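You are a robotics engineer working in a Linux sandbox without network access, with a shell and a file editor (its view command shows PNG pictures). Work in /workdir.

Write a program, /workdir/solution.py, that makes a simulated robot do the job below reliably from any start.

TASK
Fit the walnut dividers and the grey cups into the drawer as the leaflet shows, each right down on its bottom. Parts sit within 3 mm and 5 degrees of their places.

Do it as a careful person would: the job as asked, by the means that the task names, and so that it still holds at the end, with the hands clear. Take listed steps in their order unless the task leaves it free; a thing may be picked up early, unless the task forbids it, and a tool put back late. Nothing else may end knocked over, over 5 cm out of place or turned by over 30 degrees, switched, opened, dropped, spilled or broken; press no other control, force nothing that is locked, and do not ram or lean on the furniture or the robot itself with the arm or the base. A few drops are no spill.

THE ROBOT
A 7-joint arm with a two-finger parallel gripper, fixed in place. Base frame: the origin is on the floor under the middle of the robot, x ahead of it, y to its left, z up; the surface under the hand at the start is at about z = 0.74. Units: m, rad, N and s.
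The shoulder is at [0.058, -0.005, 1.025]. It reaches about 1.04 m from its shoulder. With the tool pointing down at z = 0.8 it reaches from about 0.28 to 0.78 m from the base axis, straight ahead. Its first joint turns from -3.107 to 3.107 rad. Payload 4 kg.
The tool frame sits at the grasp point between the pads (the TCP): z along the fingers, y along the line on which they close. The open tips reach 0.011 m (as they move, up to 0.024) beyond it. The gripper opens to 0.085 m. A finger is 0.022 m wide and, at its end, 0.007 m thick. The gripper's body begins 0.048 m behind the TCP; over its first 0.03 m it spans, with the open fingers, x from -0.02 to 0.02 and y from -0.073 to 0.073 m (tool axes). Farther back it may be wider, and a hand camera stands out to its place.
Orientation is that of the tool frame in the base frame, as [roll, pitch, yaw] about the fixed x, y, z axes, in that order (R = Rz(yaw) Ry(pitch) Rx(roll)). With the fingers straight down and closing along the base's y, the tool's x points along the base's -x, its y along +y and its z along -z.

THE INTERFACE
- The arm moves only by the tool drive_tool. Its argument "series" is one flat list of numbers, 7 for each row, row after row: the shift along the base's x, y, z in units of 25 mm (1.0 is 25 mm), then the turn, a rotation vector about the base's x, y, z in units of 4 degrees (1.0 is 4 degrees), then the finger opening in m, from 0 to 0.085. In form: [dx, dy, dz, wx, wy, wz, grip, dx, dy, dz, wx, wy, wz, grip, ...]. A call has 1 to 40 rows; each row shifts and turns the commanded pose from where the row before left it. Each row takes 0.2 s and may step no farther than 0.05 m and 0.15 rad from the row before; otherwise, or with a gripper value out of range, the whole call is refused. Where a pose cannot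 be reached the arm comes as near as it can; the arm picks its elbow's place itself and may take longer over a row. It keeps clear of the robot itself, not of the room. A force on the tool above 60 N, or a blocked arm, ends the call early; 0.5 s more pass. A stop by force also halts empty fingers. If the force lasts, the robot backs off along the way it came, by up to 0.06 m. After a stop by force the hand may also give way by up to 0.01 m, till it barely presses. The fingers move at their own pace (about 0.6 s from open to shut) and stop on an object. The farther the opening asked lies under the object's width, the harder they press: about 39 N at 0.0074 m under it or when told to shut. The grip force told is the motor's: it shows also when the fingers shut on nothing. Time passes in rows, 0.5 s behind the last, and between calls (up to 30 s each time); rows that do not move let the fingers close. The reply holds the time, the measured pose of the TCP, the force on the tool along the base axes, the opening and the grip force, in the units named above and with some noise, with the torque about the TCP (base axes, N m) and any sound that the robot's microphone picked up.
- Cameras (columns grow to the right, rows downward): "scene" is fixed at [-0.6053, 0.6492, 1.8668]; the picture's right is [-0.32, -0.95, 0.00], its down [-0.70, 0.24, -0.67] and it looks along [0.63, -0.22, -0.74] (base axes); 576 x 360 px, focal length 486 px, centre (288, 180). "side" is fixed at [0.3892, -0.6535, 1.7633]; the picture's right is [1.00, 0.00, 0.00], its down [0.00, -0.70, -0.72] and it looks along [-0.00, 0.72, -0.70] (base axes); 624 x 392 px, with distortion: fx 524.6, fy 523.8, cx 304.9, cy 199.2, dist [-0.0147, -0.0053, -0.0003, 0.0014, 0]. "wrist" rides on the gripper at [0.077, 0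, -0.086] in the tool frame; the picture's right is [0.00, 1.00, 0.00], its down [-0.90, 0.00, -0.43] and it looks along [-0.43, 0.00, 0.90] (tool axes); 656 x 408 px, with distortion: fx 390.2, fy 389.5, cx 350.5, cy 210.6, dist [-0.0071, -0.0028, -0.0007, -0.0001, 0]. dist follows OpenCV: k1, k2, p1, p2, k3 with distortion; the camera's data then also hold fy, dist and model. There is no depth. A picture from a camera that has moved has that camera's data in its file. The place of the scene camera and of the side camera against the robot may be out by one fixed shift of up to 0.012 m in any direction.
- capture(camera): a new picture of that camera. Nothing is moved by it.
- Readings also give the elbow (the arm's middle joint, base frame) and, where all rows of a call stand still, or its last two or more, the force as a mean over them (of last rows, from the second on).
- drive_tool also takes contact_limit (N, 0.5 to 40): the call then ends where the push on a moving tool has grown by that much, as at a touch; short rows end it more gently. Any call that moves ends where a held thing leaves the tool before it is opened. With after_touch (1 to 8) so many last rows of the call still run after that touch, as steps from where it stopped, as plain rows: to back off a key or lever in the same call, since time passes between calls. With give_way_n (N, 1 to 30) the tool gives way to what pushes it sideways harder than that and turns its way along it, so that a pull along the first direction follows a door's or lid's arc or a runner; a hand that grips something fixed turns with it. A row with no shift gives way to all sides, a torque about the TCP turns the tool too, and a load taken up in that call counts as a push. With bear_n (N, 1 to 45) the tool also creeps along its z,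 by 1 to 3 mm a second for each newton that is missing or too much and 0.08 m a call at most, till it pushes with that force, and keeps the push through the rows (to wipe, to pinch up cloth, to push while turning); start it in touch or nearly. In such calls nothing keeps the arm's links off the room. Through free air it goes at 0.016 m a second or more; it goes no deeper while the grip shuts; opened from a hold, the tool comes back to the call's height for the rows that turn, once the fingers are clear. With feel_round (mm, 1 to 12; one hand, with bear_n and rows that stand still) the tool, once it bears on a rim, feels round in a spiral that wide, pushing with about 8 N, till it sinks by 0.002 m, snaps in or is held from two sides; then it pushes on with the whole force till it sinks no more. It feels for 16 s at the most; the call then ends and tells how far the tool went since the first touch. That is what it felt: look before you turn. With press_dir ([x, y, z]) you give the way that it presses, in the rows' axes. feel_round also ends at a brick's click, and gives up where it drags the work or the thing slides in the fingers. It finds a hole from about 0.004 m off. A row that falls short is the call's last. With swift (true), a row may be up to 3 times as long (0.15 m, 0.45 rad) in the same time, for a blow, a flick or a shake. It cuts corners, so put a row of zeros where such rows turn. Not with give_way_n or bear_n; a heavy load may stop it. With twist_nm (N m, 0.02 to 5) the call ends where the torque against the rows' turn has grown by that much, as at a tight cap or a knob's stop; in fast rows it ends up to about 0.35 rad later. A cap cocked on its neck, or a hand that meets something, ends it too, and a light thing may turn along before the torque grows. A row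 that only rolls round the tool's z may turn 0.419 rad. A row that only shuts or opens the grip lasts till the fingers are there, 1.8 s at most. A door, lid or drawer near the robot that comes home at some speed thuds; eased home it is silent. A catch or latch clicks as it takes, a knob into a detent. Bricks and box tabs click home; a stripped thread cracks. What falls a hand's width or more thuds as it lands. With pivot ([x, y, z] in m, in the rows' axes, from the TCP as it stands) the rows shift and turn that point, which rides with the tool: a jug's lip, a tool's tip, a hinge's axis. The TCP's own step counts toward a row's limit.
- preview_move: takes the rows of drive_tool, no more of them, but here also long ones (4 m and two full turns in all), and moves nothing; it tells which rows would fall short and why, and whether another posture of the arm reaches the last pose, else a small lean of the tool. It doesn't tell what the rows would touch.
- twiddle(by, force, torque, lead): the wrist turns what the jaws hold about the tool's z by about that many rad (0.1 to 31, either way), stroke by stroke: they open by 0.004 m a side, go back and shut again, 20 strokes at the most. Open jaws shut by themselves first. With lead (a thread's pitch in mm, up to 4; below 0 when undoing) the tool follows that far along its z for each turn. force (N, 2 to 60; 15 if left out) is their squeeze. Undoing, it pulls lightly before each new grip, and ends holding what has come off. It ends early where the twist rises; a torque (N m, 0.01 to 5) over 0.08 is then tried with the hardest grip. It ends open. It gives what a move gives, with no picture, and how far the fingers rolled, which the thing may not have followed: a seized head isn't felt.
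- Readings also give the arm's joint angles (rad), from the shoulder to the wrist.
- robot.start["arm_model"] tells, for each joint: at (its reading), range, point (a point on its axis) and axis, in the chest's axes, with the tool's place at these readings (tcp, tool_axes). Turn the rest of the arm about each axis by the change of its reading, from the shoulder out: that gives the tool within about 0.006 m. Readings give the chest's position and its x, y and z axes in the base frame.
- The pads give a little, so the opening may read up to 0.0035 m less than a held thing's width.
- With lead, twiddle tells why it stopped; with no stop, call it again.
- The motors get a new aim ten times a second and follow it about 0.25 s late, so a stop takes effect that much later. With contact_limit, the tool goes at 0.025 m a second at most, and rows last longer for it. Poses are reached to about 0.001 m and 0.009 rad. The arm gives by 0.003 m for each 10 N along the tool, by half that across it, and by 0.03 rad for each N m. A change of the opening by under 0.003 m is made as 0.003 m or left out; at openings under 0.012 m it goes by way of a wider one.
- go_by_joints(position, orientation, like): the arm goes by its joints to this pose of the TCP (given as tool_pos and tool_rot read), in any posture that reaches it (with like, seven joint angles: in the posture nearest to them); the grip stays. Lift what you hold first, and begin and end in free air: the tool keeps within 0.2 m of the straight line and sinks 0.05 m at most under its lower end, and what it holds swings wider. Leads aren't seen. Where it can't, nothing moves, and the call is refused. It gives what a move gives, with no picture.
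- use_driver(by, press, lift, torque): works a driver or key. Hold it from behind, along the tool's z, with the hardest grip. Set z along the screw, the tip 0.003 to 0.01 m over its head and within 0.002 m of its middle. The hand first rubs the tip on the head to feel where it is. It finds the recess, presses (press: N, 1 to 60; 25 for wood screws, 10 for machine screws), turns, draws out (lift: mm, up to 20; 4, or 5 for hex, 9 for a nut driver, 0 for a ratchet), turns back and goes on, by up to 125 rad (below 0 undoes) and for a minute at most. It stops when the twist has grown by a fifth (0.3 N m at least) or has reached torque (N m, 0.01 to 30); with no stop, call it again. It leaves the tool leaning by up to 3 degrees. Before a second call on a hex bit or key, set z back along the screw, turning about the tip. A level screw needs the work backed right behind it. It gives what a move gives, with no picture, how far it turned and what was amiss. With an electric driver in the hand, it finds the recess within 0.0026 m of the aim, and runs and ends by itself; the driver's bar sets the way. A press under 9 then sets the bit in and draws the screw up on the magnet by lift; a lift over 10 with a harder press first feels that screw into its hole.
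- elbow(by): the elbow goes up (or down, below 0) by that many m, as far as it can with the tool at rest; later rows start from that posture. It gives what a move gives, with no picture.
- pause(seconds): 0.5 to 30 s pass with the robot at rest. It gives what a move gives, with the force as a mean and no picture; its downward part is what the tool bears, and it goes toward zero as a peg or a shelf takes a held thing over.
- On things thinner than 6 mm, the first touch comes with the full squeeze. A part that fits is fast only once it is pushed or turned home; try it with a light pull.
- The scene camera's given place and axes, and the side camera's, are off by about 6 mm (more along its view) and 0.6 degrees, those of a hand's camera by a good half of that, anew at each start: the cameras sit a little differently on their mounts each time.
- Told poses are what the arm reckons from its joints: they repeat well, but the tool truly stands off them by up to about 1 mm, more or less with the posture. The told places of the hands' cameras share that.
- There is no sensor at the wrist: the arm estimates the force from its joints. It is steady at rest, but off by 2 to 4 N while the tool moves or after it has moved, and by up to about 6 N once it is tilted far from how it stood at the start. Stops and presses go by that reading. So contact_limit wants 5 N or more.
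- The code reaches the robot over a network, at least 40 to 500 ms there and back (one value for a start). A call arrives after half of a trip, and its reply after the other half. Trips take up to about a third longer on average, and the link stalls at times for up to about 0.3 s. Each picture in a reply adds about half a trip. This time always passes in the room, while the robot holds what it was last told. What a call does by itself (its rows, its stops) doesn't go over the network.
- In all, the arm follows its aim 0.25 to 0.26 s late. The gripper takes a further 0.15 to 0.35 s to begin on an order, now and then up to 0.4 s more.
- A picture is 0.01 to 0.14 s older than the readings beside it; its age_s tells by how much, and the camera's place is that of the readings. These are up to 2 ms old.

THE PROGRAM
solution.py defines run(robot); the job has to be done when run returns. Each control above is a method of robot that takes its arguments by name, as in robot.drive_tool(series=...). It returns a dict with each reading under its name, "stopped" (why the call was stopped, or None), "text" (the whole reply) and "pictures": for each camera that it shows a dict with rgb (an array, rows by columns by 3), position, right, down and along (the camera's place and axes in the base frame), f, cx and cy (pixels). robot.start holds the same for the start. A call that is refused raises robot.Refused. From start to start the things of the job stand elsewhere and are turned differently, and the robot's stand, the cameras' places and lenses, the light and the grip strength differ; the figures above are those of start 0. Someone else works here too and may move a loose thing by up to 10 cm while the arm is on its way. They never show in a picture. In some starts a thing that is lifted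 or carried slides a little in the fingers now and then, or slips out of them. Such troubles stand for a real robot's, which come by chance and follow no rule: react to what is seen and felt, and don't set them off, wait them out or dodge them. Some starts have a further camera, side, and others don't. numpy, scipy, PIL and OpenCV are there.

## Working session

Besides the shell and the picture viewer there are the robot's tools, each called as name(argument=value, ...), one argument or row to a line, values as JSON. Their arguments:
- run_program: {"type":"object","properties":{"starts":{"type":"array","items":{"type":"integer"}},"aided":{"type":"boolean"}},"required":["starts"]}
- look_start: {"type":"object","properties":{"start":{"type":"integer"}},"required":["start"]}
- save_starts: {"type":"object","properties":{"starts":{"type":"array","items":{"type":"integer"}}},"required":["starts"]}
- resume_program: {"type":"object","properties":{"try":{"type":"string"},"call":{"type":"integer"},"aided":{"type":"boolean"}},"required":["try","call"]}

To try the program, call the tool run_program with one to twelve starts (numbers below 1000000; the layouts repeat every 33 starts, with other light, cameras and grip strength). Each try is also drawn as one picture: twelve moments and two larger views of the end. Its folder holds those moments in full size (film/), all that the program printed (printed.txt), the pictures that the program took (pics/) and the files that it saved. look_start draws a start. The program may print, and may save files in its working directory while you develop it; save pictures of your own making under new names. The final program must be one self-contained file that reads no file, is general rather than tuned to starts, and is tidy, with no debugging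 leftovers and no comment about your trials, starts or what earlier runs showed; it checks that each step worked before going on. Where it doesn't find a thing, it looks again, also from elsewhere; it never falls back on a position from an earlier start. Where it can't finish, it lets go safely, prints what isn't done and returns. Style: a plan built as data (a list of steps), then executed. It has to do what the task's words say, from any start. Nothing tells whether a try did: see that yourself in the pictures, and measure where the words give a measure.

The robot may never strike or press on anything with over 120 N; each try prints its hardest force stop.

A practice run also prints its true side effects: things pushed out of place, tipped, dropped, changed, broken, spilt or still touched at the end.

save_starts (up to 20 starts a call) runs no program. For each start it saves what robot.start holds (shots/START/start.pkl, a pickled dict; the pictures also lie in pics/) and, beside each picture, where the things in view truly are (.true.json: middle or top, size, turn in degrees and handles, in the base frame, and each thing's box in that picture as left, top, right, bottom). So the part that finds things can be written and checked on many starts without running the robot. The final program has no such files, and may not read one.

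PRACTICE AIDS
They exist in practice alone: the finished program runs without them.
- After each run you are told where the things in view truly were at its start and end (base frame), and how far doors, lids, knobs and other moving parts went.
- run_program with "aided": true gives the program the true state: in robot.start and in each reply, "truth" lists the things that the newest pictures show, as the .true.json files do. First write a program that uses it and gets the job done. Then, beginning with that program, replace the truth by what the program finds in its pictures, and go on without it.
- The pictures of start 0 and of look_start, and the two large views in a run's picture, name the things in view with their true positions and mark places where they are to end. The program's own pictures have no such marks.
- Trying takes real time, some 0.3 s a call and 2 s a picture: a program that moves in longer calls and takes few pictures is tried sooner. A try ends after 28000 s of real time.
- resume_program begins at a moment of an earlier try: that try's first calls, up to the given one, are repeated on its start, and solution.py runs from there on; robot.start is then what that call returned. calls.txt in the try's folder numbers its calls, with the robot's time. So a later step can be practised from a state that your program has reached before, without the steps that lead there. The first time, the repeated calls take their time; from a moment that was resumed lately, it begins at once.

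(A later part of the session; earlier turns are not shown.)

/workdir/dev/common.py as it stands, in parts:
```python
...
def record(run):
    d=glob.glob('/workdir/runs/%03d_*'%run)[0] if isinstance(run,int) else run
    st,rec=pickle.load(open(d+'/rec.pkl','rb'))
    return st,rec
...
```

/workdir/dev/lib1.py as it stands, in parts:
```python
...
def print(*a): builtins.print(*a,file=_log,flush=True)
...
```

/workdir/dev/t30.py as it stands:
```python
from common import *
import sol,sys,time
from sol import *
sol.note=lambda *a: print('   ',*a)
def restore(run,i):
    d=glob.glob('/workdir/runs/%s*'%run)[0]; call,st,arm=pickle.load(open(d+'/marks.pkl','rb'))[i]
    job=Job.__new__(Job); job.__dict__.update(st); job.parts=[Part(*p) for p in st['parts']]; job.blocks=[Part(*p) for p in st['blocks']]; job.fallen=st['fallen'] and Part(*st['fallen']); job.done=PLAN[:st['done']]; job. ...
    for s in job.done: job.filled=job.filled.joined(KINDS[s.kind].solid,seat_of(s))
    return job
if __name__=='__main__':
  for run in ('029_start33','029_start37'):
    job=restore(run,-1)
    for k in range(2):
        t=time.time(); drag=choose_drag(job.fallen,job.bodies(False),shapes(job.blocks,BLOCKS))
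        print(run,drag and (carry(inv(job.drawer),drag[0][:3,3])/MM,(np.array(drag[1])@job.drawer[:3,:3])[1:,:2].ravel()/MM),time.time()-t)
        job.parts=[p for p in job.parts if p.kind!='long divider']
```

```bash
cd /workdir; sed -n 420,830p src/p4_job.py
```

```text
    def run(self):
        self.approach()
        for ledge in self.ledges:
            self.clear(ledge)
        self.sink()


# ----------------------------------------------------------------------------------- the job

STRAIGHT_DOWN = 17 * DEG    # the tool's tilt at which the camera looks straight down
SURVEY = [(-0.28, -0.06), (-0.45, -0.06), (-0.45, 0.18), (-0.3, 0.18), (-0.08, 0.18), (0.16, 0.18),
          (0.38, 0.18), (0.42, -0.06), (0.26, -0.06)]
OUTSKIRTS = [(0.45, 0.28), (-0.48, 0.26)]
# Where along its half length a part is pressed till it is right down, and with how many N.
PRESSES = [(0, GENTLE), (0, 15), (0.5, 15), (-0.5, 15), (0, 15), (0.8, 20), (-0.8, 20), (0, 20)]


class Job:
    def __init__(self, robot):
        self.robot, self.arm = robot, Arm(robot)
        self.drawer, self.filled, self.done = None, DRAWER, []
        self.parts, self.blocks = [], []                # what stands on the table
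        self.first_blocks = []                          # where the blocks stood before one was shoved aside
        self.tried = []                                 # the tool's poses in this step's tries at righting a part
        self.load = self.fallen = self.doubted = None
        self.surveys, self.fresh = 0, False             # fresh: whether the table was surveyed in this step

    def bodies(self, blocks=True):
        loose = self.parts + [self.fallen] * (self.fallen is not None)
        return [(self.filled, self.drawer), (TABLE, self.drawer)] + shapes(loose) + shapes(self.blocks * blocks, BLOCKS)

    def wanted(self, kind):
        return sum(step.kind == kind for step in PLAN[len(self.done):])

    def grasp_for_seating(self, step, parts, bodies):
        return choose_grasp((grasp for part in parts for grasp in seating_grasps(step, part, self.drawer)), bodies)

    def grasp_for_righting(self, step, part):
        """A grasp that brings the part nearer to being seated. One that was tried before counts as worse."""
        bodies, thickness = self.bodies(), KINDS[part.kind].solid.size[1]
        others = apart_from(bodies, part)
        places = free_spots(self.drawer, others) if part.kind == "cup" else [
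            block.pose @ slot for block in self.blocks for slot in BLOCKS[block.kind].slots
            if KINDS[block.kind].solid.size[1] == thickness]
        places = [T for T in places if self.grasp_for_seating(step, [Part(part.kind, T)], others)]

        def weighed(grasp):
            repeats = sum(norm((grasp.part.pose @ grasp.grip - tool) * (1, 1, 1, 20)) < 0.3 for tool in self.tried)
            return grasp._replace(cost=grasp.cost + repeats)

        grasp = choose_grasp(map(weighed, righting_grasps(part, places, self.drawer, bodies)), bodies)
        note("RIGHT", len(places), grasp and (grasp.cost, width_of(grasp.part.kind, grasp.grip) / MM, (grasp.part.pose @ grasp.grip)[:3, 2], (grasp.goal @ grasp.grip)[:3, 2], carry(inv(self.drawer), grasp.goal[:3, 3]) / MM))
        if grasp:
            self.tried.append(grasp.part.pose @ grasp.grip)
        return grasp

    def look_at(self, frame, x, y, distance, facing=90, tilt=STRAIGHT_DOWN):
        """A picture of the point x, y of a frame on the table."""
        like = pose(yaw=yaw_of(frame) + facing * DEG) @ pitched(-tilt) @ FINGERS_DOWN
        return self.arm.look_from(self.arm.viewpoint(carry(frame, [x, y, 0.05]), distance, like))

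    def places_to_look(self):
        """Where the drawer was last, where the scene camera has it, and then all round the robot's front."""
        if self.drawer is not None:
            yield self.drawer
        spotted = spot_drawer([View(self.robot.capture(camera="scene")["pictures"]["scene"])])
        if spotted is not None:
            yield spotted
        for side in np.array([30, 0, 60, -30]) * DEG:
            yield pose(z=TABLE_Z, yaw=side) @ pose(0.5, yaw=-np.pi / 2)

    def find_drawer(self):
        """Gets a good picture of the drawer from right above it."""
        for rough in self.places_to_look():
            for _ in range(3):
                view = self.look_at(rough, 0, 0, 0.42)
                spotted = spot_drawer([view])
                if spotted is None:
                    break
                found = max((fit([view], self.filled, spotted @ pose(yaw=turn), (15, 10, 5, 0.5, 0.5, 3),
                                 reaches=(12, 10, 8, 6, 4, 3, 2)) for turn in (0, np.pi)), key=lambda f: f.match)
                note("drawer", found.match, untwist(found.pose) / MM)
                above, rough = norm(difference(rough, found.pose)) < 0.1, levelled(found.pose, TABLE_Z)
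                if above and found.match > 0.65:
                    self.drawer = rough
                    return view, found
        raise Trouble("the drawer is nowhere to be seen")

    def calibrate(self):
        """Finds the drawer, and learns from it how the camera sits on the hand."""
        for _ in range(3):
            views, fits = map(list, zip(self.find_drawer()))
            for x, y, facing in [(0.1, 0, 90), (0.1, 0, 180), (-0.1, 0, 90), (-0.1, 0, 0)]:
                views.append(self.look_at(self.drawer, x, y, 0.24, facing, 0))
                fits.append(search(views[-1:], DRAWER, fits[0].pose, (8, 8, 5, 0.5, 0.5, 1), span=8 * MM))
            if min(found.match for found in fits) > 0.55:
                correction, self.drawer = calibrate(views, fits)
                self.arm.mount = self.arm.mount @ correction
                note("calib", [(round(float(f.match), 2), f.count) for f in fits], untwist(correction) / U, untwist(self.drawer) / MM)
                return
        raise Trouble("the drawer cannot be made out")

    def survey(self):
        """Looks for the parts that stand on the table, each time from other places."""
        shift = 0.06 * np.array([np.sin(2.4 * self.surveys), np.cos(2.4 * self.surveys)]) * (self.surveys > 0)
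        self.surveys, self.fresh = self.surveys + 1, True
        views = [self.look_at(self.drawer, *(point + shift), 0.40) for point in SURVEY]
        spotted = spot_parts(views, self.drawer)
        self.parts = [part for kind in KINDS for part in [p for p in spotted if p.kind == kind][:self.wanted(kind)]]
        seen = spot_blocks(views, self.drawer, self.parts)
        self.blocks = seen + [old for old in self.blocks
                              if sum(new.kind == old.kind for new in seen) < BLOCKS[old.kind].count
                              and all(norm((old.pose - new.pose)[:2, 3]) > 0.06 for new in seen)]
        if self.doubted:
            self.forget(self.doubted)
        self.doubted = None
        note("survey", len(self.parts), len(self.blocks), [(p.kind[:2], *(carry(inv(self.drawer), p.pose[:3, 3])[:2] / MM).round().astype(int).tolist()) for p in self.parts])
        return views

    def forget(self, part):
        self.parts = [p for p in self.parts if p.kind != part.kind or norm(difference(p.pose, part.pose)[:2]) > 0.015]

    def remember(self, kind, T):
        """Takes a part for standing or for fallen, by its pose. A short divider may stand either way up."""
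        if kind == "short divider":
            T = max(T @ KINDS[kind].solid.turnings("D2"), key=lambda way: way[2, 2])
        if T[2, 2] > 0.998:
            self.parts.append(Part(kind, levelled(T, T[2, 3])))
        else:
            self.fallen = Part(kind, T)

    def spot_fallen(self, views, kind, hint=None):
        self.fallen = None
        known = self.parts + [Part(step.kind, self.drawer @ seat_of(step)) for step in self.done]
        alike = shapes(part for part in known if (part.kind == "cup") == (kind == "cup")) + [(BOARD, self.drawer)]
        found = spot_fallen(views, self.drawer, kind, self.bodies(), alike, hint)
        self.fallen = found and Part(kind, found.pose)
        return found

    def take_stock(self, kind):
        """Looks where everything is now, and for a fallen part if one of this kind is missing."""
        self.arm.grip, self.fallen = WIDE_OPEN, None
        views = [self.find_drawer()[0]] + self.survey()
        if sum(part.kind == kind for part in self.parts) < self.wanted(kind):
            self.spot_fallen(views + [self.look_at(self.drawer, *point, 0.40) for point in OUTSKIRTS], kind)

    def refit(self, views, block):
        others = apart_from(self.bodies(), block, BLOCKS)
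        found = search(views, BLOCKS[block.kind].solid, block.pose, (5, 5, 0.3, 0.1, 0.1, 3), others)
        note("  refit", found.match, found.count, untwist(inv(block.pose) @ found.pose)[[0, 1, 5]] / U[[0, 1, 5]])
        return block._replace(pose=found.pose) if found.match > 0.7 and found.count > 150 else block

    def locate_fallen(self):
        """Looks at the fallen part from three sides, and again if it was not where these looks were aimed."""
        kind, solid = self.fallen.kind, KINDS[self.fallen.kind].solid
        self.arm.grip = WIDE_OPEN
        for _ in range(3):
            middle, views = carry(self.fallen.pose, solid.middle), []
            for aside, ahead in np.array([(-20, 12), (20, 12), (0, -20)]) * (1.5 if kind == "cup" else 1) * DEG:
                like = self.drawer @ rolled(ahead) @ pitched(aside) @ pose(yaw=np.pi / 2) @ pitched(-STRAIGHT_DOWN)
                viewpoint = self.arm.viewpoint(middle, 0.23 + solid.size[0] / 2, like @ FINGERS_DOWN, 4 * DEG)
                views.append(self.arm.look_from(viewpoint))
            found = self.spot_fallen(views, kind, self.fallen.pose)
            if not found:
                break
            note("LOCATED", kind, found.match, true_part(found.pose, solid.middle))
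            rests = gap(carry(found.pose, solid.rim), apart_from(self.bodies(), self.fallen)) < 0.01
            aimed_at = norm(carry(found.pose, solid.middle) - middle) < 0.04
            if rests and aimed_at and found.match > KINDS[kind].match + 0.06:
                self.blocks, self.fallen = [self.refit(views, block) for block in self.blocks], None
                return self.remember(kind, found.pose)
        self.fallen = None
        raise Trouble(f"the fallen {kind} cannot be made out")

    def sight(self, grasp):
        """Looks at a standing part from close by. Gives the grasp on the part as it stands now."""
        arm, part, kind = self.arm, grasp.part, KINDS[grasp.part.kind]
        tool, half = part.pose @ grasp.grip, kind.solid.bounds[0, 1]
        end = carry(part.pose, [half * grasp.grip[0, 0], 0, kind.solid.bounds[2, 1]])
        arm.grip = WIDE_OPEN
        views = []
        if half > 0.05:
            aslant = part.pose @ rolled(-18 * DEG * np.sign(carry(inv(part.pose), SHOULDER)[1])) @ grasp.grip
            views.append(arm.look_from(arm.viewpoint(carry(part.pose, [0, 0, PLATE]), 0.15 + 1.4 * half, aslant, 0)))
        views.append(arm.look_from(arm.viewpoint(end, 0.14 + 0.7 * half, tool, 11 * DEG)))
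        others = apart_from(self.bodies(), part)
        found = search(views, kind.solid, part.pose, (5, 5, 0.3, 0.1, 0.1, 4), others, 4 * MM)
        note("PICK", part.kind, "tilt", np.degrees(np.arccos(np.clip(-tool[2, 2], -1, 1))), "roll", roll(tool) / DEG, "seen", found.match, found.count, untwist(inv(part.pose) @ found.pose) / U, true_part(found.pose))
        if found.match < kind.match or part.kind == "cup" and hollowness(views, found.pose) < 1.2:
            self.doubted = part
            raise Trouble(f"the {part.kind} does not stand as it seemed to")
        if part.kind != "cup" and not self.fresh and corner_tone(views, kind.solid, found.pose, others) < 0.1:
            raise Trouble(f"the {part.kind} has been moved")
        return grasp._replace(part=part._replace(pose=found.pose))

    def pick(self, grasp, height=0.0):
        """Comes to a part at this height, takes it and lifts it clear."""
        arm, part = self.arm, grasp.part
        tool = part.pose @ grasp.grip
        off = lambda shift: within_reach(pose(*shift) @ tool, carry(tool, [0, 0, 0.02]) + shift, 0.73)
        arm.grip, tight, _ = jaws(part, grasp.grip)
        arm.travel(off(-36 * MM * descent(tool[:3, 1])), height)
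        if not arm.line(off(np.zeros(3)), 5 * MM, contact_limit=10) and norm(difference(tool, arm.tool)[:3]) > 2 * MM:
            raise Trouble(f"the fingers met something beside the {part.kind}")
        arm.set_grip(tight)
        if arm.squeeze < 10 and tight:
            arm.set_grip(tight - 3.5 * MM)
        note("shut", arm.opening / MM, difference(tool, arm.tool) / U, arm.force, arm.squeeze)
        if abs(arm.opening - width_of(part.kind, grasp.grip)) > 3.5 * MM:
            raise Trouble(f"the fingers did not close on the {part.kind}")

        # The fingers square the part and bring it to their middle; the rest of their error stays.
        held = inv(grasp.grip @ twist(untwist(inv(tool) @ arm.tool) * (1, 0, 1, 0, 1, 0)))
        home = arm.tool @ held
        self.load = Load(grasp, held, levelled(home, home[2, 3]) if part.pose[2, 2] > 0.999 else home)
        self.forget(part)
        if not arm.drive([off(np.array([0, 0, rise * MM])) for rise in (2, 5, 10, 16, 24, 36, 50, 60)]):
            raise Trouble(f"the {part.kind} did not come up: {arm.stopped}")

    def holds(self):
        if self.load is None or self.arm.squeeze < 5:
            return False
        return self.arm.opening > width_of(self.load.kind, self.load.grasp.grip) - 4 * MM

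    def let_go(self):
        """Opens the fingers a little and draws them up."""
        self.arm.set_grip(min(self.arm.opening + 7 * MM, WIDE_OPEN))
        self.load = None
        self.arm.line(raised(self.arm.aim, 0.06))

    def put_down(self, goal):
        """Stands the part in hand in a slot or on the table, or lays it down."""
        arm, load, upright = self.arm, self.load, abs(goal[2, 2]) > 0.999

        def over(height, across=0):
            place = raised(goal @ pose(y=across * MM), height)
            return within_reach(place @ inv(load.held), carry(place, load.solid.middle), 0.73)

        arm.set_elbow(goal)
        arm.travel(over(45 * MM), CARRY + load.half * abs((arm.tool @ load.held)[2, 0]))
        load.settle(arm.look())
        arm.anchor()
        for across in (0, 1, -1, 2, -2, 3, -3, 4, -4, 5, -5, 0) if upright and load.kind != "cup" else [0]:
            arm.glide(arm.rows_to(over(24 * MM, across), 0.01))
            arm.line(over(-7 * MM, across), 2 * MM, contact_limit=GENTLE)
            height = (arm.tool @ load.held - goal)[2, 3]
            note("put down", across, height / MM, load.slid / MM, arm.force)
            if height < 9 * MM:
                break
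        self.remember(load.kind, goal)
        self.let_go()

    def drag(self, tool, shifts):
        """Presses the shut fingers on a thing and draws it over the table."""
        arm = self.arm
        arm.grip = 0.0
        arm.travel(tool @ pose(z=-35 * MM), CARRY)
        if not arm.line(tool @ pose(z=12 * MM), 3 * MM, contact_limit=GENTLE):
            for step in np.diff(shifts, axis=0):
                arm.drive([arm.aim] * 2 + arm.rows_to(pose(*step) @ arm.aim, 3 * MM), bear_n=10)
                arm.aim = arm.aim @ pose(z=(inv(arm.aim) @ arm.tool)[2, 3])
        arm.line(arm.aim @ pose(z=-0.06), 0.01)

    def stand_up(self, step):
        """Makes a move toward standing the fallen part up. Tells whether there was a way."""
        self.locate_fallen()
        if not self.fallen:
            return True
        grasp = self.grasp_for_righting(step, self.fallen)
        if grasp:
            self.pick(grasp, CARRY)
            self.fallen = None
            self.put_down(grasp.goal)
            return True
        drag = step.kind != "cup" and choose_drag(self.fallen, self.bodies(blocks=False), shapes(self.blocks, BLOCKS))
        note("DRAG", drag and (carry(inv(self.drawer), drag[0][:3, 3]) / MM, (np.array(drag[1]) @ self.drawer[:3, :3])[1:, :2].ravel() / MM))
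        if drag:
            self.first_blocks = self.first_blocks or self.blocks
            self.drag(*drag)
            self.take_stock(step.kind)
        return bool(drag)

    def take(self, step):
        """Picks a part for the step. One that has fallen, or has no room for the hand, is first stood up elsewhere."""
        for _ in range(7):
            if self.fallen and self.stand_up(step):
                continue
            among = [part for part in self.parts if part.kind == step.kind]
            grasp = self.grasp_for_seating(step, among, self.bodies())
            if grasp:
                return self.pick(self.sight(grasp))
            grasp = next(filter(None, (self.grasp_for_righting(step, part) for part in among)), None)
            if not grasp:
                break
            self.pick(self.sight(grasp))
            self.put_down(grasp.goal)
        raise Trouble(f"no {step.kind} can be taken")

    def press_home(self, step):
        """Presses on a part in its place. The height of the touch tells whether it is right down."""
        arm, (_, half), _, (_, top) = self.arm, *KINDS[step.kind].solid.bounds
        arm.grip, turn = 0.047 if step.kind == "cup" else 0.0, heading(arm.aim)
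        for along, force in PRESSES:
            spot = carry(self.drawer @ seat_of(step), [along * half * (half > 0.05), 0, top])
            touch = pose(*spot, turn) @ FINGERS_DOWN @ pose(z=-tip_reach(arm.grip))
            clear = raised(touch, max(0.035, arm.aim[2, 3] - touch[2, 3]))
            arm.travel(clear)
            rows = arm.rows_to(raised(touch, 4 * MM), 4 * MM) + [raised(touch, h * MM) for h in range(3, -6, -1)]
            met = not arm.drive(rows, contact_limit=force)
            height = arm.tool[2, 3] - touch[2, 3]
            note("  PRESS", along, met, height / MM, arm.force, true_part(self.drawer @ seat_of(step)))
            arm.line(clear, 0.015)
            if height < -3 * MM:
                break
            if not along and height < 2.8 * MM:
                return
        raise Trouble(f"the {step.kind} is not right down in its place")

    def put_back(self):
        self.arm.line(raised(self.arm.aim, np.clip(CARRY - self.arm.aim[2, 3], 0, 0.08)), 6 * MM)
        self.put_down(self.load.home)

    def recover(self, kind):
        """Puts back what is still in hand and looks at the drawer, or else looks where everything is now."""
        if self.holds():
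            self.put_back()
            self.arm.grip = WIDE_OPEN
            self.find_drawer()
        else:
            self.let_go()
            self.take_stock(kind)

    def fell_in_place(self, step):
        """Whether the part that was lost is the right way up in its place."""
        if self.fallen is None:
            return False
        solid, off = KINDS[step.kind].solid, inv(self.drawer @ seat_of(step)) @ self.fallen.pose
        upright = off[2, 2] > 0.9 or step.kind == "short divider"
        return upright and norm(carry(off, solid.middle) - solid.middle) < 4 * MM

    def fit_part(self, step):
        self.tried, self.fresh = [], False
        for attempt in range(10):
            try:
                if attempt:
                    self.recover(step.kind)
                if self.fell_in_place(step):
                    self.fallen = None
                else:
                    self.take(step)
                    Insertion(self, step).run()
                    self.let_go()
                self.press_home(step)
            except (Trouble, self.robot.Refused) as trouble:
                note("TROUBLE", str(trouble)[:100])
                continue
            self.filled = self.filled.joined(KINDS[step.kind].solid, seat_of(step))
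            self.done.append(step)
            return
        raise Trouble(f"the {step.kind} could not be fitted")

    def tidy(self):
        """Draws back the blocks that were shoved aside."""
        for _ in range(4):
            ways = [(block, min(((first.pose - block.pose)[:3, 3] for first in self.first_blocks), key=norm, default=0))
                    for block in self.blocks]
            block, shift = max(ways, key=lambda way: norm(way[1]), default=(None, 0))
            if norm(shift) < 0.03:
                return
            shifts = [0 * shift, shift]
            bodies = self.bodies(blocks=False)
            tool = free_to_shift(fingertips_on(BLOCKS[block.kind].solid, block.pose, bodies), shifts, bodies)
            note("TIDY", block.kind, shift / MM, tool is not None)
            if tool is None or norm(shift) > 0.1:
                break
            self.drag(tool, shifts)
            self.arm.grip = WIDE_OPEN
            self.survey()
        raise Trouble("a block is not back in its place")

    def withdraw(self):
        """Stands what is still in hand back in its place, and lifts the hand clear."""
        with suppress(Trouble, self.robot.Refused):
            if self.holds():
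                self.put_back()
        with suppress(Trouble, self.robot.Refused):
            self.let_go()
            self.arm.travel(raised(self.arm.aim, max(0, 1.0 - self.arm.aim[2, 3])))


U = np.repeat([MM, DEG], 3)


def run(robot):
    job = Job(robot)
    try:
        job.calibrate()
        job.survey()
        for step in PLAN:
            mark(job)
            job.fit_part(step)
        job.tidy()
    except (Trouble, robot.Refused) as trouble:
        print(f"Stopped: {trouble}.")
    job.withdraw()
    for step in PLAN[len(job.done):]:
        print(f"Not done: the {step.kind} of panel {step.panel}, at x {step.x} mm, y {step.y} mm in the drawer.")
```

```bash
cd /workdir/dev; cat t51.py; cat common.py; cat rec.py; cat xlate.py; cat build.py; ls ../runs
```

```text
# redo the recorded close looks at fallen parts
from t30 import *
import os
sol.note=lambda *a:None
kind=sys.argv[1]; tot=[]
for d in sorted(sum((glob.glob('/workdir/runs/%s*'%a) for a in sys.argv[2:]),[])):
    run=d.split('/')[-1]; M=pickle.load(open(d+'/marks.pkl','rb'))
    ev=[(int(l.split()[0][1:]),int(l.split()[1][1:])) for l in open(d+'/log.txt') if ' LOCATED '+kind in l][:6]
    if not ev: continue
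    vs=views(d,M[-1][2]['mount'],{p-k for c,p in ev for k in range(3)}); out=[]
    for c,p in ev:
        i=max(i for i,m in enumerate(M) if m[0]<=c); job=restore(run,i); name=PLAN[len(job.done)].kind; S=KINDS[name].solid
        f=job.spot_fallen(vs[p-3:p],name)
        if not f: out.append('none'); continue
        mid=carry(f.pose,S.middle); t=min((t for t in vs[p-1].truth if kind in t['name']),key=lambda t:norm(mid-t['centre']),default=None)
        if not t: out.append('?'); continue
        tilt=np.degrees(np.arccos(abs(f.pose[2,2]))); tt=min(t['tilt'],180-t['tilt']); e=norm(mid-t['centre'])/MM
        out.append('p%d %.2f e%.0f %d/%d'%(p,f.match,e,tt,tilt)); tot.append((e<4 and abs(tt-tilt)<12,f.match>KINDS[name].match+.06))
    print(run,' | '.join(out))
tot=np.array(tot); print('n',len(tot),'right+accepted',(tot[:,0]&tot[:,1]).sum(),'wrong+accepted',(~tot[:,0]&tot[:,1]).sum(),'right+refused',(tot[:,0]&~tot[:,1]).sum())
import pickle, json, glob, numpy as np, cv2
def load(s): return pickle.load(open(f'/workdir/shots/{s}/start.pkl','rb'))
def truth(s):
    out=[]
    for f in sorted(glob.glob(f'/workdir/shots/{s}/pics/*.true.json')):
        for t in json.load(open(f))['things']:
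            if not any(t['name']==o['name'] and t['centre']==o['centre'] for o in out): out.append(t)
    return out
def save(name,rgb): cv2.imwrite(f'/workdir/v/{name}.png',np.ascontiguousarray(rgb[...,::-1]))
def sheet(ims,cols):
    h=max(i.shape[0] for i in ims); w=max(i.shape[1] for i in ims)
    rows=(len(ims)+cols-1)//cols
    S=np.zeros((rows*h,cols*w,3),np.uint8)
    for k,i in enumerate(ims):
        S[k//cols*h:k//cols*h+i.shape[0],k%cols*w:k%cols*w+i.shape[1]]=i
    return S
np.set_printoptions(precision=2,suppress=True,linewidth=200)
def draw(view,items,k=1.5,mask=False):
    import sol
    im=np.clip(view.image,0,255).astype(np.uint8)
    if mask: im[view.free==0,1]=im[view.free==0,1]//2+100
    im=cv2.resize(im,None,fx=k,fy=k,interpolation=cv2.INTER_CUBIC)
    for i,(so,T) in enumerate(items):
        for u in sol.outline(view,so,T,items[:i]+items[i+1:])[1]: cv2.circle(im,tuple(np.round(((u+.5)*k-.5)*16).astype(int)),10,(0,0,255),-1,cv2.LINE_AA,4)
    return im
def record(run):
    d=glob.glob('/workdir/runs/%03d_*'%run)[0] if isinstance(run,int) else run
    st,rec=pickle.load(open(d+'/rec.pkl','rb'))
    return st,rec
def views(run,mount,only=None):
    import sol
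    from scipy.spatial.transform import Rotation
    st,rec=record(run); last=st; out=[]
    for i,(n,k,rep) in enumerate(rec):
        if 'tool_pos' in rep: last=rep
        if rep.get('pictures'):
            if only is not None and len(out)+1 not in only: out.append(None); continue
            c,p=list(rep['pictures'].items())[0]; p={**p,'rgb':cv2.imdecode(p['rgb'],1)}
            T=sol.pose(*last['tool_pos']); T[:3,:3]=Rotation.from_euler('xyz',last['tool_rot']).as_matrix()
            v=sol.View(p,T,mount,last['opening']) if c=='wrist' else sol.View(p); v.rgb=p['rgb']; v.call=i+1; v.truth=rep.get('truth'); out.append(v)
    return out
def setup(d):
    """calibrated mount and drawer pose of a recorded run, from its log"""
    import sol,re
    from scipy.spatial.transform import Rotation
    st,rec=record(d); T=sol.pose(*st['tool_pos']); T[:3,:3]=Rotation.from_euler('xyz',st['tool_rot']).as_matrix()
    l=[l for l in open(d+'/log.txt') if ' calib ' in l][0]; a,b=[np.array(x.split(),float) for x in re.findall(r'\[([-\d. ]+)\]',l)[-2:]]
    return np.linalg.inv(T)@sol.camera_pose(st['pictures']['wrist'])@sol.twist(a*sol.U),sol.twist(b*1e-3)
def marks_in(d,word): return [int(l.split()[1][1:]) for l in open(d+'/log.txt') if l.split()[2:3]==[word]]


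# ---- development only
import pickle as _pk, os as _os, time as _time, traceback as _tb
np.set_printoptions(precision=2, suppress=True, linewidth=220)
_log = open("log.txt", "w"); _rec = []; _pics = [0]
def note(*a):
    print("#%d p%d" % (len(_rec), _pics[0]), *[round(float(x), 2) if isinstance(x, (float, np.floating)) else x for x in a], file=_log, flush=True)
class _Recorder:
    def __init__(s, r): s.r = r; s.start = r.start; s.Refused = r.Refused
    def __getattr__(s, n):
        def call(**k):
            rep = getattr(s.r, n)(**k); keep = dict(rep)
            if rep.get("pictures"):
                _pics[0] += 1
                keep["pictures"] = {c: {**p, "rgb": cv2.imencode(".png", np.asarray(p["rgb"], np.uint8))[1]} for c, p in rep["pictures"].items()}
            _rec.append((n, k, keep))
            if rep.get("stopped") or "sound" in rep["text"] or "hear" in rep["text"]: note("  !!", n, (rep["stopped"] or "").split(";")[0][:90], [l for l in rep["text"].split("\n") if "sound" in l or "hear" in l])
            return rep
        return call
_run = run
def run(robot):
    t = _time.time()
    try: _run(_Recorder(robot))
    except BaseException as e: note("CRASH", repr(e), _tb.format_exc().split("\n")[-4:-2]); print(_tb.format_exc())
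    finally:
        note("real", _time.time() - t, "cpu", _time.process_time())
        _pk.dump((robot.start, _rec), open("rec.pkl", "wb"))
_marks = []
def mark(job):
    st = {k: v for k, v in job.__dict__.items() if k not in ("robot", "arm", "filled", "parts", "blocks", "first_blocks", "done", "load", "fallen", "doubted")}
    st["parts"] = [tuple(p) for p in job.parts]; st["blocks"] = [tuple(p) for p in job.blocks]; st["first_blocks"] = [tuple(p) for p in job.first_blocks]; st["done"] = len(job.done); st["fallen"] = job.fallen and tuple(job.fallen)
    _marks.append((_base[0] + len(_rec), st, {k: v for k, v in job.arm.__dict__.items() if k != "robot"}))
    _pk.dump(_marks, open("marks.pkl", "wb")); note("MARK", _base[1] + len(_marks) - 1, "call", _marks[-1][0], "t", _rec and [r[2]["t"] for r in _rec if "t" in r[2]][-1])
_base = [0, 0]

def true_part(T, m=(0, 0, 0.022)):
    tr = _rec[-1][2].get("truth")
    if not tr: return ""
    c = carry(T, m); t = min(tr, key=lambda t: norm(c - t["centre"]) + ("block" in t["name"] or "drawer" in t["name"]))
    return "TRUE %s d=%s tilt %s z %s" % (t["name"][:5], (carry(inv(T), t["centre"]) - m).round(4) * 1000, "%s/%.0f" % (t["tilt"], np.degrees(np.arccos(np.clip(T[2, 2], -1, 1)))), np.array(t["foot_top_z"]) * 1000 - 740)


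# ---- practice: the part is not where the last look had it
_sight = Job.sight; _late = {}; _rng = np.random.default_rng()
def _shifted(job, grasp):
    grasp = _sight(job, grasp); n = len(job.done); part = grasp.part
    left = _late.setdefault(n, 3 if part.kind == "cup" else int(_rng.random() < 0.25))
    if left and part.pose[2, 2] > 0.999 and grasp.goal[2, 3] < TABLE_Z + 0.02 and abs((inv(job.drawer) @ grasp.goal)[1, 3]) < 0.08:
        others = [b for b in apart_from(job.bodies(), part) if part.kind == "cup" or norm(b[1][:2, 3] - part.pose[:2, 3]) > 0.1 or b[0] is job.filled or b[0] is TABLE]
        for _ in range(50):
            a, d, t = _rng.uniform(0, 6.28), _rng.uniform(0.003, 0.06) * _rng.choice((0.35, 1)), _rng.uniform(-15, 15) * _rng.choice((0, 1))
            new = part._replace(pose=part.pose @ pose(d * np.cos(a), d * np.sin(a), 0, t * DEG * (part.kind == "cup")))
            if has_room(new.pose @ grasp.grip, jaws(new, grasp.grip)[:1], others) and strain(new.pose @ grasp.grip) < np.inf:
                _late[n] -= 1; job.forget(part); job.parts.append(new)
                note("TIDY LATE", part.kind[:2], "%.0f,%.0f,%.0f" % (d * np.cos(a) / MM, d * np.sin(a) / MM, t * (part.kind == "cup")))
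                return grasp._replace(part=new)
    return grasp
Job.sight = _shifted
import sys,glob
src=''.join(open(f).read() for f in sorted(glob.glob('/workdir/src/p[0-9]_*.py')))
open('/workdir/dev/sol.py','w').write(src)
if len(sys.argv)>1:
    extra=''.join(open('/workdir/dev/'+f).read() for f in sys.argv[1:] if f!='final')
    open('/workdir/solution.py','w').write(src+extra)
002_start1
004_start4
005_start4
006_start4
007_start4
008_start15
008_start16
008_start19
008_start2
008_start20
008_start7
009_start16
010_start16
011_start16
012_start4
013_start4
014_start4
015_start4
016_start4
017_start4
018_start4
019_start4
020_start4
021_start0
021_start19
021_start2
021_start5
022_start2
023_start2
024_start1
024_start10
024_start11
024_start12
024_start13
024_start14
024_start2
024_start3
024_start6
024_start7
024_start8
024_start9
026_start1
026_start10
026_start11
026_start13
026_start17
026_start18
026_start19
026_start21
026_start22
026_start23
026_start30
026_start32
027_start1
027_start16
027_start21
027_start23
028_start12
028_start16
028_start23
028_start26
028_start3
028_start7
029_start33
029_start37
030_start37
031_start37
032_start34
032_start35
032_start38
032_start39
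032_start41
032_start42
033_start34
033_start36
033_start38
033_start39
033_start41
033_start42
034_start124
034_start125
035_start124
036_start43
036_start44
036_start45
036_start46
036_start47
036_start48
037_start49
037_start50
037_start51
037_start52
037_start53
037_start54
038_start156
038_start157
038_start158
038_start159
038_start160
038_start161
038_start162
038_start163
038_start164
038_start165
038_start166
038_start167
039_start201
039_start204
039_start207
039_start210
039_start213
039_start216
039_start219
039_start222
039_start225
039_start228
039_start229
039_start230
040_start334
040_start335
040_start337
040_start338
040_start340
040_start341
040_start343
040_start344
040_start346
040_start347
040_start349
040_start350
041_start335
041_start347
041_start432
041_start435
041_start438
041_start441
041_start444
041_start447
041_start450
041_start453
042_start13
042_start15
042_start19
042_start29
042_start4
042_start7
```

```bash
cd /workdir/dev; python3 strip.py /workdir/solution.py; python3 build.py; cp -r ../src ../src_041; cat t30.py | head -30; time python3 t51.py cup 042 036 037
```

```text
used once: []
lines 1684 longest 120 over 125: 0
from common import *
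import sol,sys,time
from sol import *
sol.note=lambda *a: print('   ',*a)
def restore(run,i):
    d=glob.glob('/workdir/runs/%s*'%run)[0]; call,st,arm=pickle.load(open(d+'/marks.pkl','rb'))[i]
    job=Job.__new__(Job); job.__dict__.update(st); job.parts=[Part(*p) for p in st['parts']]; job.blocks=[Part(*p) for p in st['blocks']]; job.fallen=st['fallen'] and Part(*st['fallen']); job.done=PLAN[:st['done']]; job.filled=DRAWER; job.tried=[]
    for s in job.done: job.filled=job.filled.joined(KINDS[s.kind].solid,seat_of(s))
    return job
if __name__=='__main__':
  for run in ('029_start33','029_start37'):
    job=restore(run,-1)
    for k in range(2):
        t=time.time(); drag=choose_drag(job.fallen,job.bodies(False),shapes(job.blocks,BLOCKS))
        print(run,drag and (carry(inv(job.drawer),drag[0][:3,3])/MM,(np.array(drag[1])@job.drawer[:3,:3])[1:,:2].ravel()/MM),time.time()-t)
        job.parts=[p for p in job.parts if p.kind!='long divider']
037_start50 p162 0.60 e1 90/89 | p166 0.72 e1 90/89
037_start51 p160 0.28 e23 0/18 | p163 0.12 e68 0/4 | p166 0.19 e66 0/86 | ? | p213 0.81 e2 90/89
037_start52 p269 0.33 e17 67/70
042_start13 none | none | none
042_start15 p150 0.77 e1 90/89 | p154 0.72 e2 90/89
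042_start19 none | none | none | none | none | none
042_start29 p150 0.20 e24 32/27 | p153 0.23 e34 32/27 | p156 0.18 e26 32/22 | p171 0.21 e35 32/24 | p174 0.23 e37 32/24 | p177 0.28 e32 32/23
042_start4 none | none | none | p260 0.32 e28 0/10 | p263 0.31 e25 0/7 | p266 0.28 e31 0/9
042_start7 p180 0.75 e2 90/89
n 19 right+accepted 6 wrong+accepted 0 right+refused 0
real	1m27.722s
user	2m13.181s
sys	0m0.673s
```

```bash
cd /workdir/dev; for r in 042_start29 042_start19 042_start13 042_start4; do echo == $r; grep -n "LOCATED\|TROUBLE\|LATE\|survey\|fallen" ../runs/$r/log.txt | grep -n -A3 -B3 "LOCATED cup" | cut -c1-200 | head -40; done
```

```text
== 042_start29
25-328:#569 p145 survey 0 4 []
26-329:#573 p147 fallen cup 0.37 222 [65.88] [ 128.79   -7.93   43.37   27.75   -7.17 -159.21]
27-330:#583 p150 fallen cup 0.24 666 [28.17] [ 130.07   -8.42   45.59   27.35   -9.56 -159.38]
28:331:#583 p150 LOCATED cup 0.24 TRUE notch d=[  0.5  -9.8 -13.7] tilt 0/20 z [ 9. 53.]
29-332:#593 p153 fallen cup 0.21 677 [24.79] [ 130.38   -7.17   47.25   27.63   -6.92 -160.42]
30:333:#593 p153 LOCATED cup 0.21 TRUE notch d=[  2.   -8.5 -15.4] tilt 0/20 z [ 9. 53.]
31-334:#603 p156 fallen cup 0.26 626 [19.78] [131.89  -5.65  49.06  -0.97 -20.08  17.61]
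32:335:#603 p156 LOCATED cup 0.26 TRUE notch d=[ -4.8   6.6 -17. ] tilt 0/20 z [ 9. 53.]
33-336:#603 p156 TROUBLE the fallen cup cannot be made out
34-338:#625 p166 survey 0 4 []
35-339:#631 p168 fallen cup 0.54 133 [37.19] [123.03  -0.9   29.12  -2.32   7.3  179.45]
36-340:#641 p171 fallen cup 0.31 562 [23.62] [126.85   0.16  25.8   -3.56  -1.79   1.6 ]
37:341:#641 p171 LOCATED cup 0.31 TRUE notch d=[ 5.3 -1.5  5. ] tilt 0/4 z [ 9. 53.]
38-342:#651 p174 fallen cup 0.24 638 [32.33] [142.    -1.14  44.4    4.68 -27.31  -2.27]
39:343:#651 p174 LOCATED cup 0.24 TRUE notch d=[-15.   -1.1  -7.3] tilt 0/28 z [ 9. 53.]
40-344:#661 p177 fallen cup 0.35 446 [27.18] [142.92  -0.86  45.35  52.56  43.99  83.78]
41:345:#661 p177 LOCATED cup 0.35 TRUE notch d=[ -1.5  -7.4 -16.4] tilt 0/62 z [ 9. 53.]
42-346:#661 p177 TROUBLE the fallen cup cannot be made out
43-348:#685 p187 survey 0 4 []
44-349:#689 p189 fallen cup 0.36 188 [50.25] [ 132.24  -10.     42.41   31.72  -14.78 -149.38]
45-350:#699 p192 fallen cup 0.27 620 [24.56] [131.47  -9.98  42.85 -10.77 -21.32  28.55]
46:351:#699 p192 LOCATED cup 0.27 TRUE notch d=[  1.3  11.  -10.2] tilt 0/24 z [ 9. 53.]
47-352:#709 p195 fallen cup 0.27 626 [26.68] [131.47 -10.12  44.   -10.74 -21.4   28.48]
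48:353:#709 p195 LOCATED cup 0.27 TRUE notch d=[  1.   11.4 -11.2] tilt 0/24 z [ 9. 53.]
49-354:#719 p198 fallen cup 0.3 622 [29.05] [ 131.76   -9.98   44.05   29.45  -15.08 -148.51]
50:355:#719 p198 LOCATED cup 0.3 TRUE notch d=[ -0.5 -11.6 -11.1] tilt 0/24 z [ 9. 53.]
51-356:#719 p198 TROUBLE the fallen cup cannot be made out
52-358:#741 p208 survey 0 4 []
53-359:#747 p210 fallen cup 0.33 280 [60.83] [140.99   0.98  71.83  -4.09 -14.51  36.86]
54-360:#757 p213 fallen cup 0.25 756 [28.82] [ 141.02   -0.01   71.03   17.59   -6.61 -142.36]
55:361:#757 p213 LOCATED cup 0.25 TRUE squar d=[-17.3  11.1  -7.3] tilt 32/14 z [ 29. 108.]
56-362:#765 p216 fallen cup 0.32 533 [26.81] [145.29  -0.6   47.38   1.08 -26.32   0.95]
57:363:#765 p216 LOCATED cup 0.32 TRUE notch d=[-19.5  -0.   -8.6] tilt 0/26 z [ 9. 53.]
58-364:#775 p219 fallen cup 0.31 576 [33.39] [ 144.84    0.72   46.62   40.97    2.19 -175.2 ]
59:365:#775 p219 LOCATED cup 0.31 TRUE notch d=[18.7  1.7 -8.1] tilt 0/26 z [ 9. 53.]
60-366:#775 p219 TROUBLE the fallen cup cannot be made out
61-368:#797 p229 survey 0 4 []
62-369:#803 p231 fallen cup 0.42 253 [39.58] [148.27  -7.14  62.27 -26.02 -20.26 101.59]
63-370:#813 p234 fallen cup 0.25 602 [28.8] [148.63  -5.65  63.33 -23.1  -22.44 101.09]
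64:371:#813 p234 LOCATED cup 0.25 TRUE squar d=[  2.8 -16.4  -2. ] tilt 32/28 z [ 29. 108.]
== 042_start19
30-379:#627 p173 survey 1 4 [('cu', -386, 204)]
31-380:#633 p175 fallen cup 0.25 329 [54.82] [-417.52   42.32   65.15  -11.65    5.72   84.21]
32-381:#641 p178 fallen cup 0.25 837 [38.78] [-411.98   36.25   71.11  -11.76   -1.96   53.96]
33:382:#641 p178 LOCATED cup 0.25 TRUE squar d=[-11.    2.  -43.3] tilt 0/11 z [ 0. 58.]
34-383:#651 p181 fallen cup 0.24 792 [41.83] [-411.87   35.53   71.86    0.98  -13.02 -126.47]
35:384:#651 p181 LOCATED cup 0.24 TRUE squar d=[ 10.   -1.6 -44. ] tilt 0/11 z [ 0. 58.]
36-385:#661 p184 fallen cup 0.25 759 [40.02] [-411.77   34.86   73.08   -9.72    1.64   52.05]
37:386:#661 p184 LOCATED cup 0.25 TRUE squar d=[ -8.1   0.5 -45.4] tilt 0/10 z [ 0. 58.]
38-387:#661 p184 TROUBLE the fallen cup cannot be made out
39-391:#685 p194 survey 2 4 [('cu', -411, 23), ('cu', -383, 205)]
40-393:#689 p195 TIDY LATE cu 2,-17,5
--
52-441:#839 p246 survey 0 4 []
53-442:#845 p248 fallen cup 0.19 313 [59.74] [-388.6   218.13   37.52  -16.61  -12.68  -78.81]
54-443:#855 p251 fallen cup 0.11 804 [45.83] [-397.67  206.15   69.65    5.54   -5.55  -90.15]
55:444:#855 p251 LOCATED cup 0.11 TRUE squar d=[ 10.3   8.2 -42. ] tilt 0/7 z [ 0. 58.]
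56-445:#865 p254 fallen cup 0.15 738 [47.3] [-389.87  205.41   70.74   -1.8     2.92   78.1 ]
57:446:#865 p254 LOCATED cup 0.15 TRUE squar d=[ -6.   -7.6 -42.1] tilt 0/3 z [ 0. 58.]
58-447:#875 p257 fallen cup 0.19 726 [41.71] [-389.33  205.52   71.25   -3.08    4.75   77.46]
59:448:#875 p257 LOCATED cup 0.19 TRUE squar d=[ -4.5  -7.3 -42.8] tilt 0/5 z [ 0. 58.]
60-449:#875 p257 TROUBLE the fallen cup cannot be made out
61-452:#899 p267 survey 1 4 [('cu', -383, 198)]
62-454:#901 p268 TROUBLE the cup does not stand as it seemed to
63-457:#925 p278 survey 0 4 []
64-458:#929 p280 fallen cup 0.27 301 [48.54] [-395.12  212.83   44.6   -27.37    9.06  138.19]
65-459:#939 p283 fallen cup 0.2 533 [39.25] [-397.75  211.31   48.73   25.4   -96.21   57.76]
66:460:#939 p283 LOCATED cup 0.2 TRUE squar d=[-25.6 -10.3   6. ] tilt 0/94 z [ 0. 58.]
67-461:#949 p286 fallen cup 0.24 622 [49.33] [-397.48  209.87   53.97  -33.93   71.7  -108.91]
68:462:#949 p286 LOCATED cup 0.24 TRUE squar d=[ 4.6 30.3  6.7] tilt 0/66 z [ 0. 58.]
69-463:#959 p289 fallen cup 0.28 664 [38.87] [-395.75  206.58   54.82  -34.99   63.68 -112.11]
70:464:#959 p289 LOCATED cup 0.28 TRUE squar d=[ 1.9 30.   0.1] tilt 0/60 z [ 0. 58.]
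71-465:#959 p289 TROUBLE the fallen cup cannot be made out
72-468:#983 p299 survey 1 4 [('cu', -383, 196)]
== 042_start13
32-317:#600 p164 survey 2 4 [('cu', -443, -78), ('cu', -381, 20)]
33-318:#606 p166 fallen cup 0.37 249 [43.85] [-306.45 -141.84   59.71   -9.09  -12.75  125.1 ]
34-319:#624 p169 fallen cup 0.3 771 [34.82] [-306.18 -142.33   58.54   -8.39  -15.73  124.09]
35:320:#624 p169 LOCATED cup 0.3 TRUE squar d=[  5.9 -10.9 -33.3] tilt 0/15 z [ 0. 58.]
36-321:#642 p172 fallen cup 0.3 811 [35.79] [-306.8  -141.78   59.14   -6.95  -17.47  123.94]
37:322:#642 p172 LOCATED cup 0.3 TRUE squar d=[  4.1 -10.5 -34.2] tilt 0/15 z [ 0. 58.]
38-323:#660 p175 fallen cup 0.32 827 [32.35] [-282.59 -129.85   72.52    7.87    2.67  102.67]
39:324:#660 p175 LOCATED cup 0.32 TRUE squar d=[  2.6   5.7 -44.6] tilt 0/7 z [ 0. 58.]
40-325:#660 p175 TROUBLE the fallen cup cannot be made out
41-330:#686 p185 survey 3 4 [('cu', -293, -128), ('cu', -446, -78), ('cu', -384, 21)]
42-332:#690 p186 TIDY LATE cu -15,-6,-0
== 042_start4
38-479:#789 p212 survey 0 4 []
39-480:#793 p214 fallen cup 0.48 193 [52.9] [-276.46  288.02   56.99  -17.82   25.42  151.39]
40-481:#803 p217 fallen cup 0.26 670 [29.8] [-277.47  287.68   57.34  -18.65   23.5   150.87]
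41:482:#803 p217 LOCATED cup 0.26 TRUE squar d=[  2.2   7.1 -31.6] tilt 0/22 z [ 0. 58.]
42-483:#815 p220 fallen cup 0.35 532 [33.67] [-278.56  287.22   56.77   57.44   47.81   45.73]
43:484:#815 p220 LOCATED cup 0.35 TRUE squar d=[ -6.9 -31.   -1.8] tilt 0/72 z [ 0. 58.]
44-485:#827 p223 fallen cup 0.26 711 [33.09] [-279.97  287.19   57.75  -15.11  -13.39  -23.69]
45:486:#827 p223 LOCATED cup 0.26 TRUE squar d=[ -0.3  -6.8 -32. ] tilt 0/20 z [ 0. 58.]
46-487:#827 p223 TROUBLE the fallen cup cannot be made out
47-490:#851 p233 survey 1 4 [('cu', -278, 273)]
48-492:#853 p234 TIDY LATE cu 4,16,5
--
53-503:#919 p255 survey 0 4 []
54-504:#923 p257 fallen cup 0.39 185 [31.13] [-287.07  299.77   60.52  -28.41   -5.32   89.07]
55-505:#933 p260 fallen cup 0.24 734 [25.16] [-275.12  298.39   73.97   -8.46   14.47  135.88]
56:506:#933 p260 LOCATED cup 0.24 TRUE squar d=[ -4.1   5.8 -47.7] tilt 0/13 z [ 0. 58.]
57-507:#945 p263 fallen cup 0.26 748 [30.26] [-274.12  298.36   74.59  -10.37   -5.6   -44.02]
58:508:#945 p263 LOCATED cup 0.26 TRUE squar d=[  4.6  -6.9 -48.1] tilt 0/11 z [ 0. 58.]
59-509:#953 p266 fallen cup 0.28 768 [27.26] [-273.85  297.95   74.74  -10.7    -4.14  -43.13]
60:510:#953 p266 LOCATED cup 0.28 TRUE squar d=[  4.9  -6.2 -48.2] tilt 0/11 z [ 0. 58.]
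61-511:#953 p266 TROUBLE the fallen cup cannot be made out
62-514:#977 p276 survey 1 4 [('cu', -274, 281)]
```

```bash
cd /workdir/dev; cat pv.py; python3 pv.py up1 3 042_start29:148 042_start29:149 042_start29:150 042_start19:176 042_start19:177 042_start19:178
```

```text
# usage: pv.py NAME COLS run:picnumber ...   (numbers as pN in the log)
from common import *
import sys
ims=[];cache={}
for a in sys.argv[3:]:
    r,n=a.split(':'); d=glob.glob('/workdir/runs/%s*'%r)[0]
    if d not in cache: cache={d:[list(x[2]['pictures'].values())[0]['rgb'] for x in record(d)[1] if x[2].get('pictures')]}
    im=cv2.imdecode(cache[d][int(n)-1],1); ims.append(cv2.putText(im.copy(),a,(5,15),0,0.5,(255,0,0),1))
save(sys.argv[1],sheet(ims,int(sys.argv[2])))
```

View /workdir/v/up1.png

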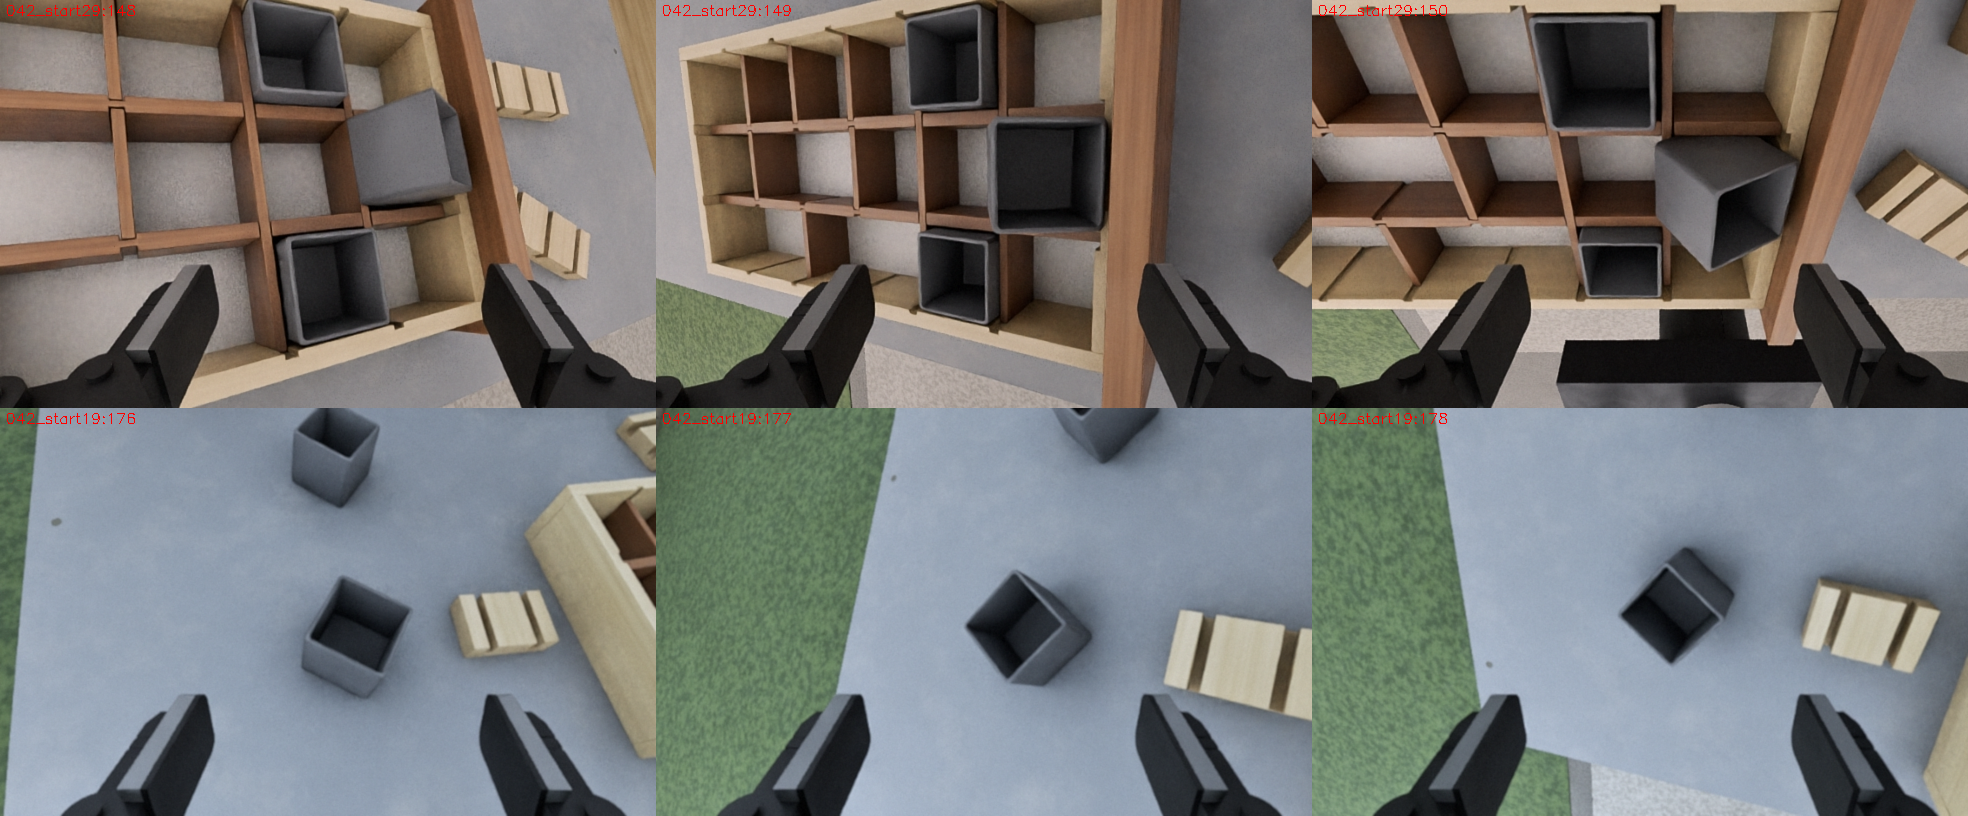

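```bash
cd /workdir/dev; grep -c "LOCATED cup" ../runs/*/log.txt | grep -v ":0"; python3 - <<'E'
from common import *
st,rec=record('/workdir/runs/042_start29')
for n,k,r in rec[575:584]:
    if r.get('pictures'): print([t for t in r['truth'] if 'cup' in t['name']]); 
E
```

```text
../runs/029_start33/log.txt:3
../runs/032_start34/log.txt:7
../runs/032_start39/log.txt:7
../runs/032_start41/log.txt:2
../runs/033_start34/log.txt:10
../runs/033_start36/log.txt:5
../runs/033_start38/log.txt:42
../runs/033_start39/log.txt:30
../runs/037_start50/log.txt:2
../runs/037_start51/log.txt:5
../runs/037_start52/log.txt:1
../runs/038_start159/log.txt:4
../runs/042_start13/log.txt:3
../runs/042_start15/log.txt:2
../runs/042_start19/log.txt:9
../runs/042_start29/log.txt:18
../runs/042_start4/log.txt:6
../runs/042_start7/log.txt:1
[{'name': 'square cup', 'centre': [0.445, 0.105, 0.778], 'size': [0.057, 0.057, 0.058], 'yaw': 89.0, 'tilt': 0, 'foot_top_z': [0.749, 0.807]}, {'name': 'square cup', 'centre': [0.584, 0.108, 0.778], 'size': [0.057, 0.057, 0.058], 'yaw': -90.0, 'tilt': 0, 'foot_top_z': [0.749, 0.807]}, {'name': 'square cup', 'centre': [0.517, 0.042, 0.809], 'size': [0.057, 0.057, 0.058], 'yaw': 180.0, 'tilt': 32, 'foot_top_z': [0.769, 0.848]}]
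[{'name': 'square cup', 'centre': [0.445, 0.105, 0.778], 'size': [0.057, 0.057, 0.058], 'yaw': 89.0, 'tilt': 0, 'foot_top_z': [0.749, 0.807]}, {'name': 'square cup', 'centre': [0.584, 0.108, 0.778], 'size': [0.057, 0.057, 0.058], 'yaw': -90.0, 'tilt': 0, 'foot_top_z': [0.749, 0.807]}, {'name': 'square cup', 'centre': [0.517, 0.042, 0.809], 'size': [0.057, 0.057, 0.058], 'yaw': 180.0, 'tilt': 32, 'foot_top_z': [0.769, 0.848]}]
```

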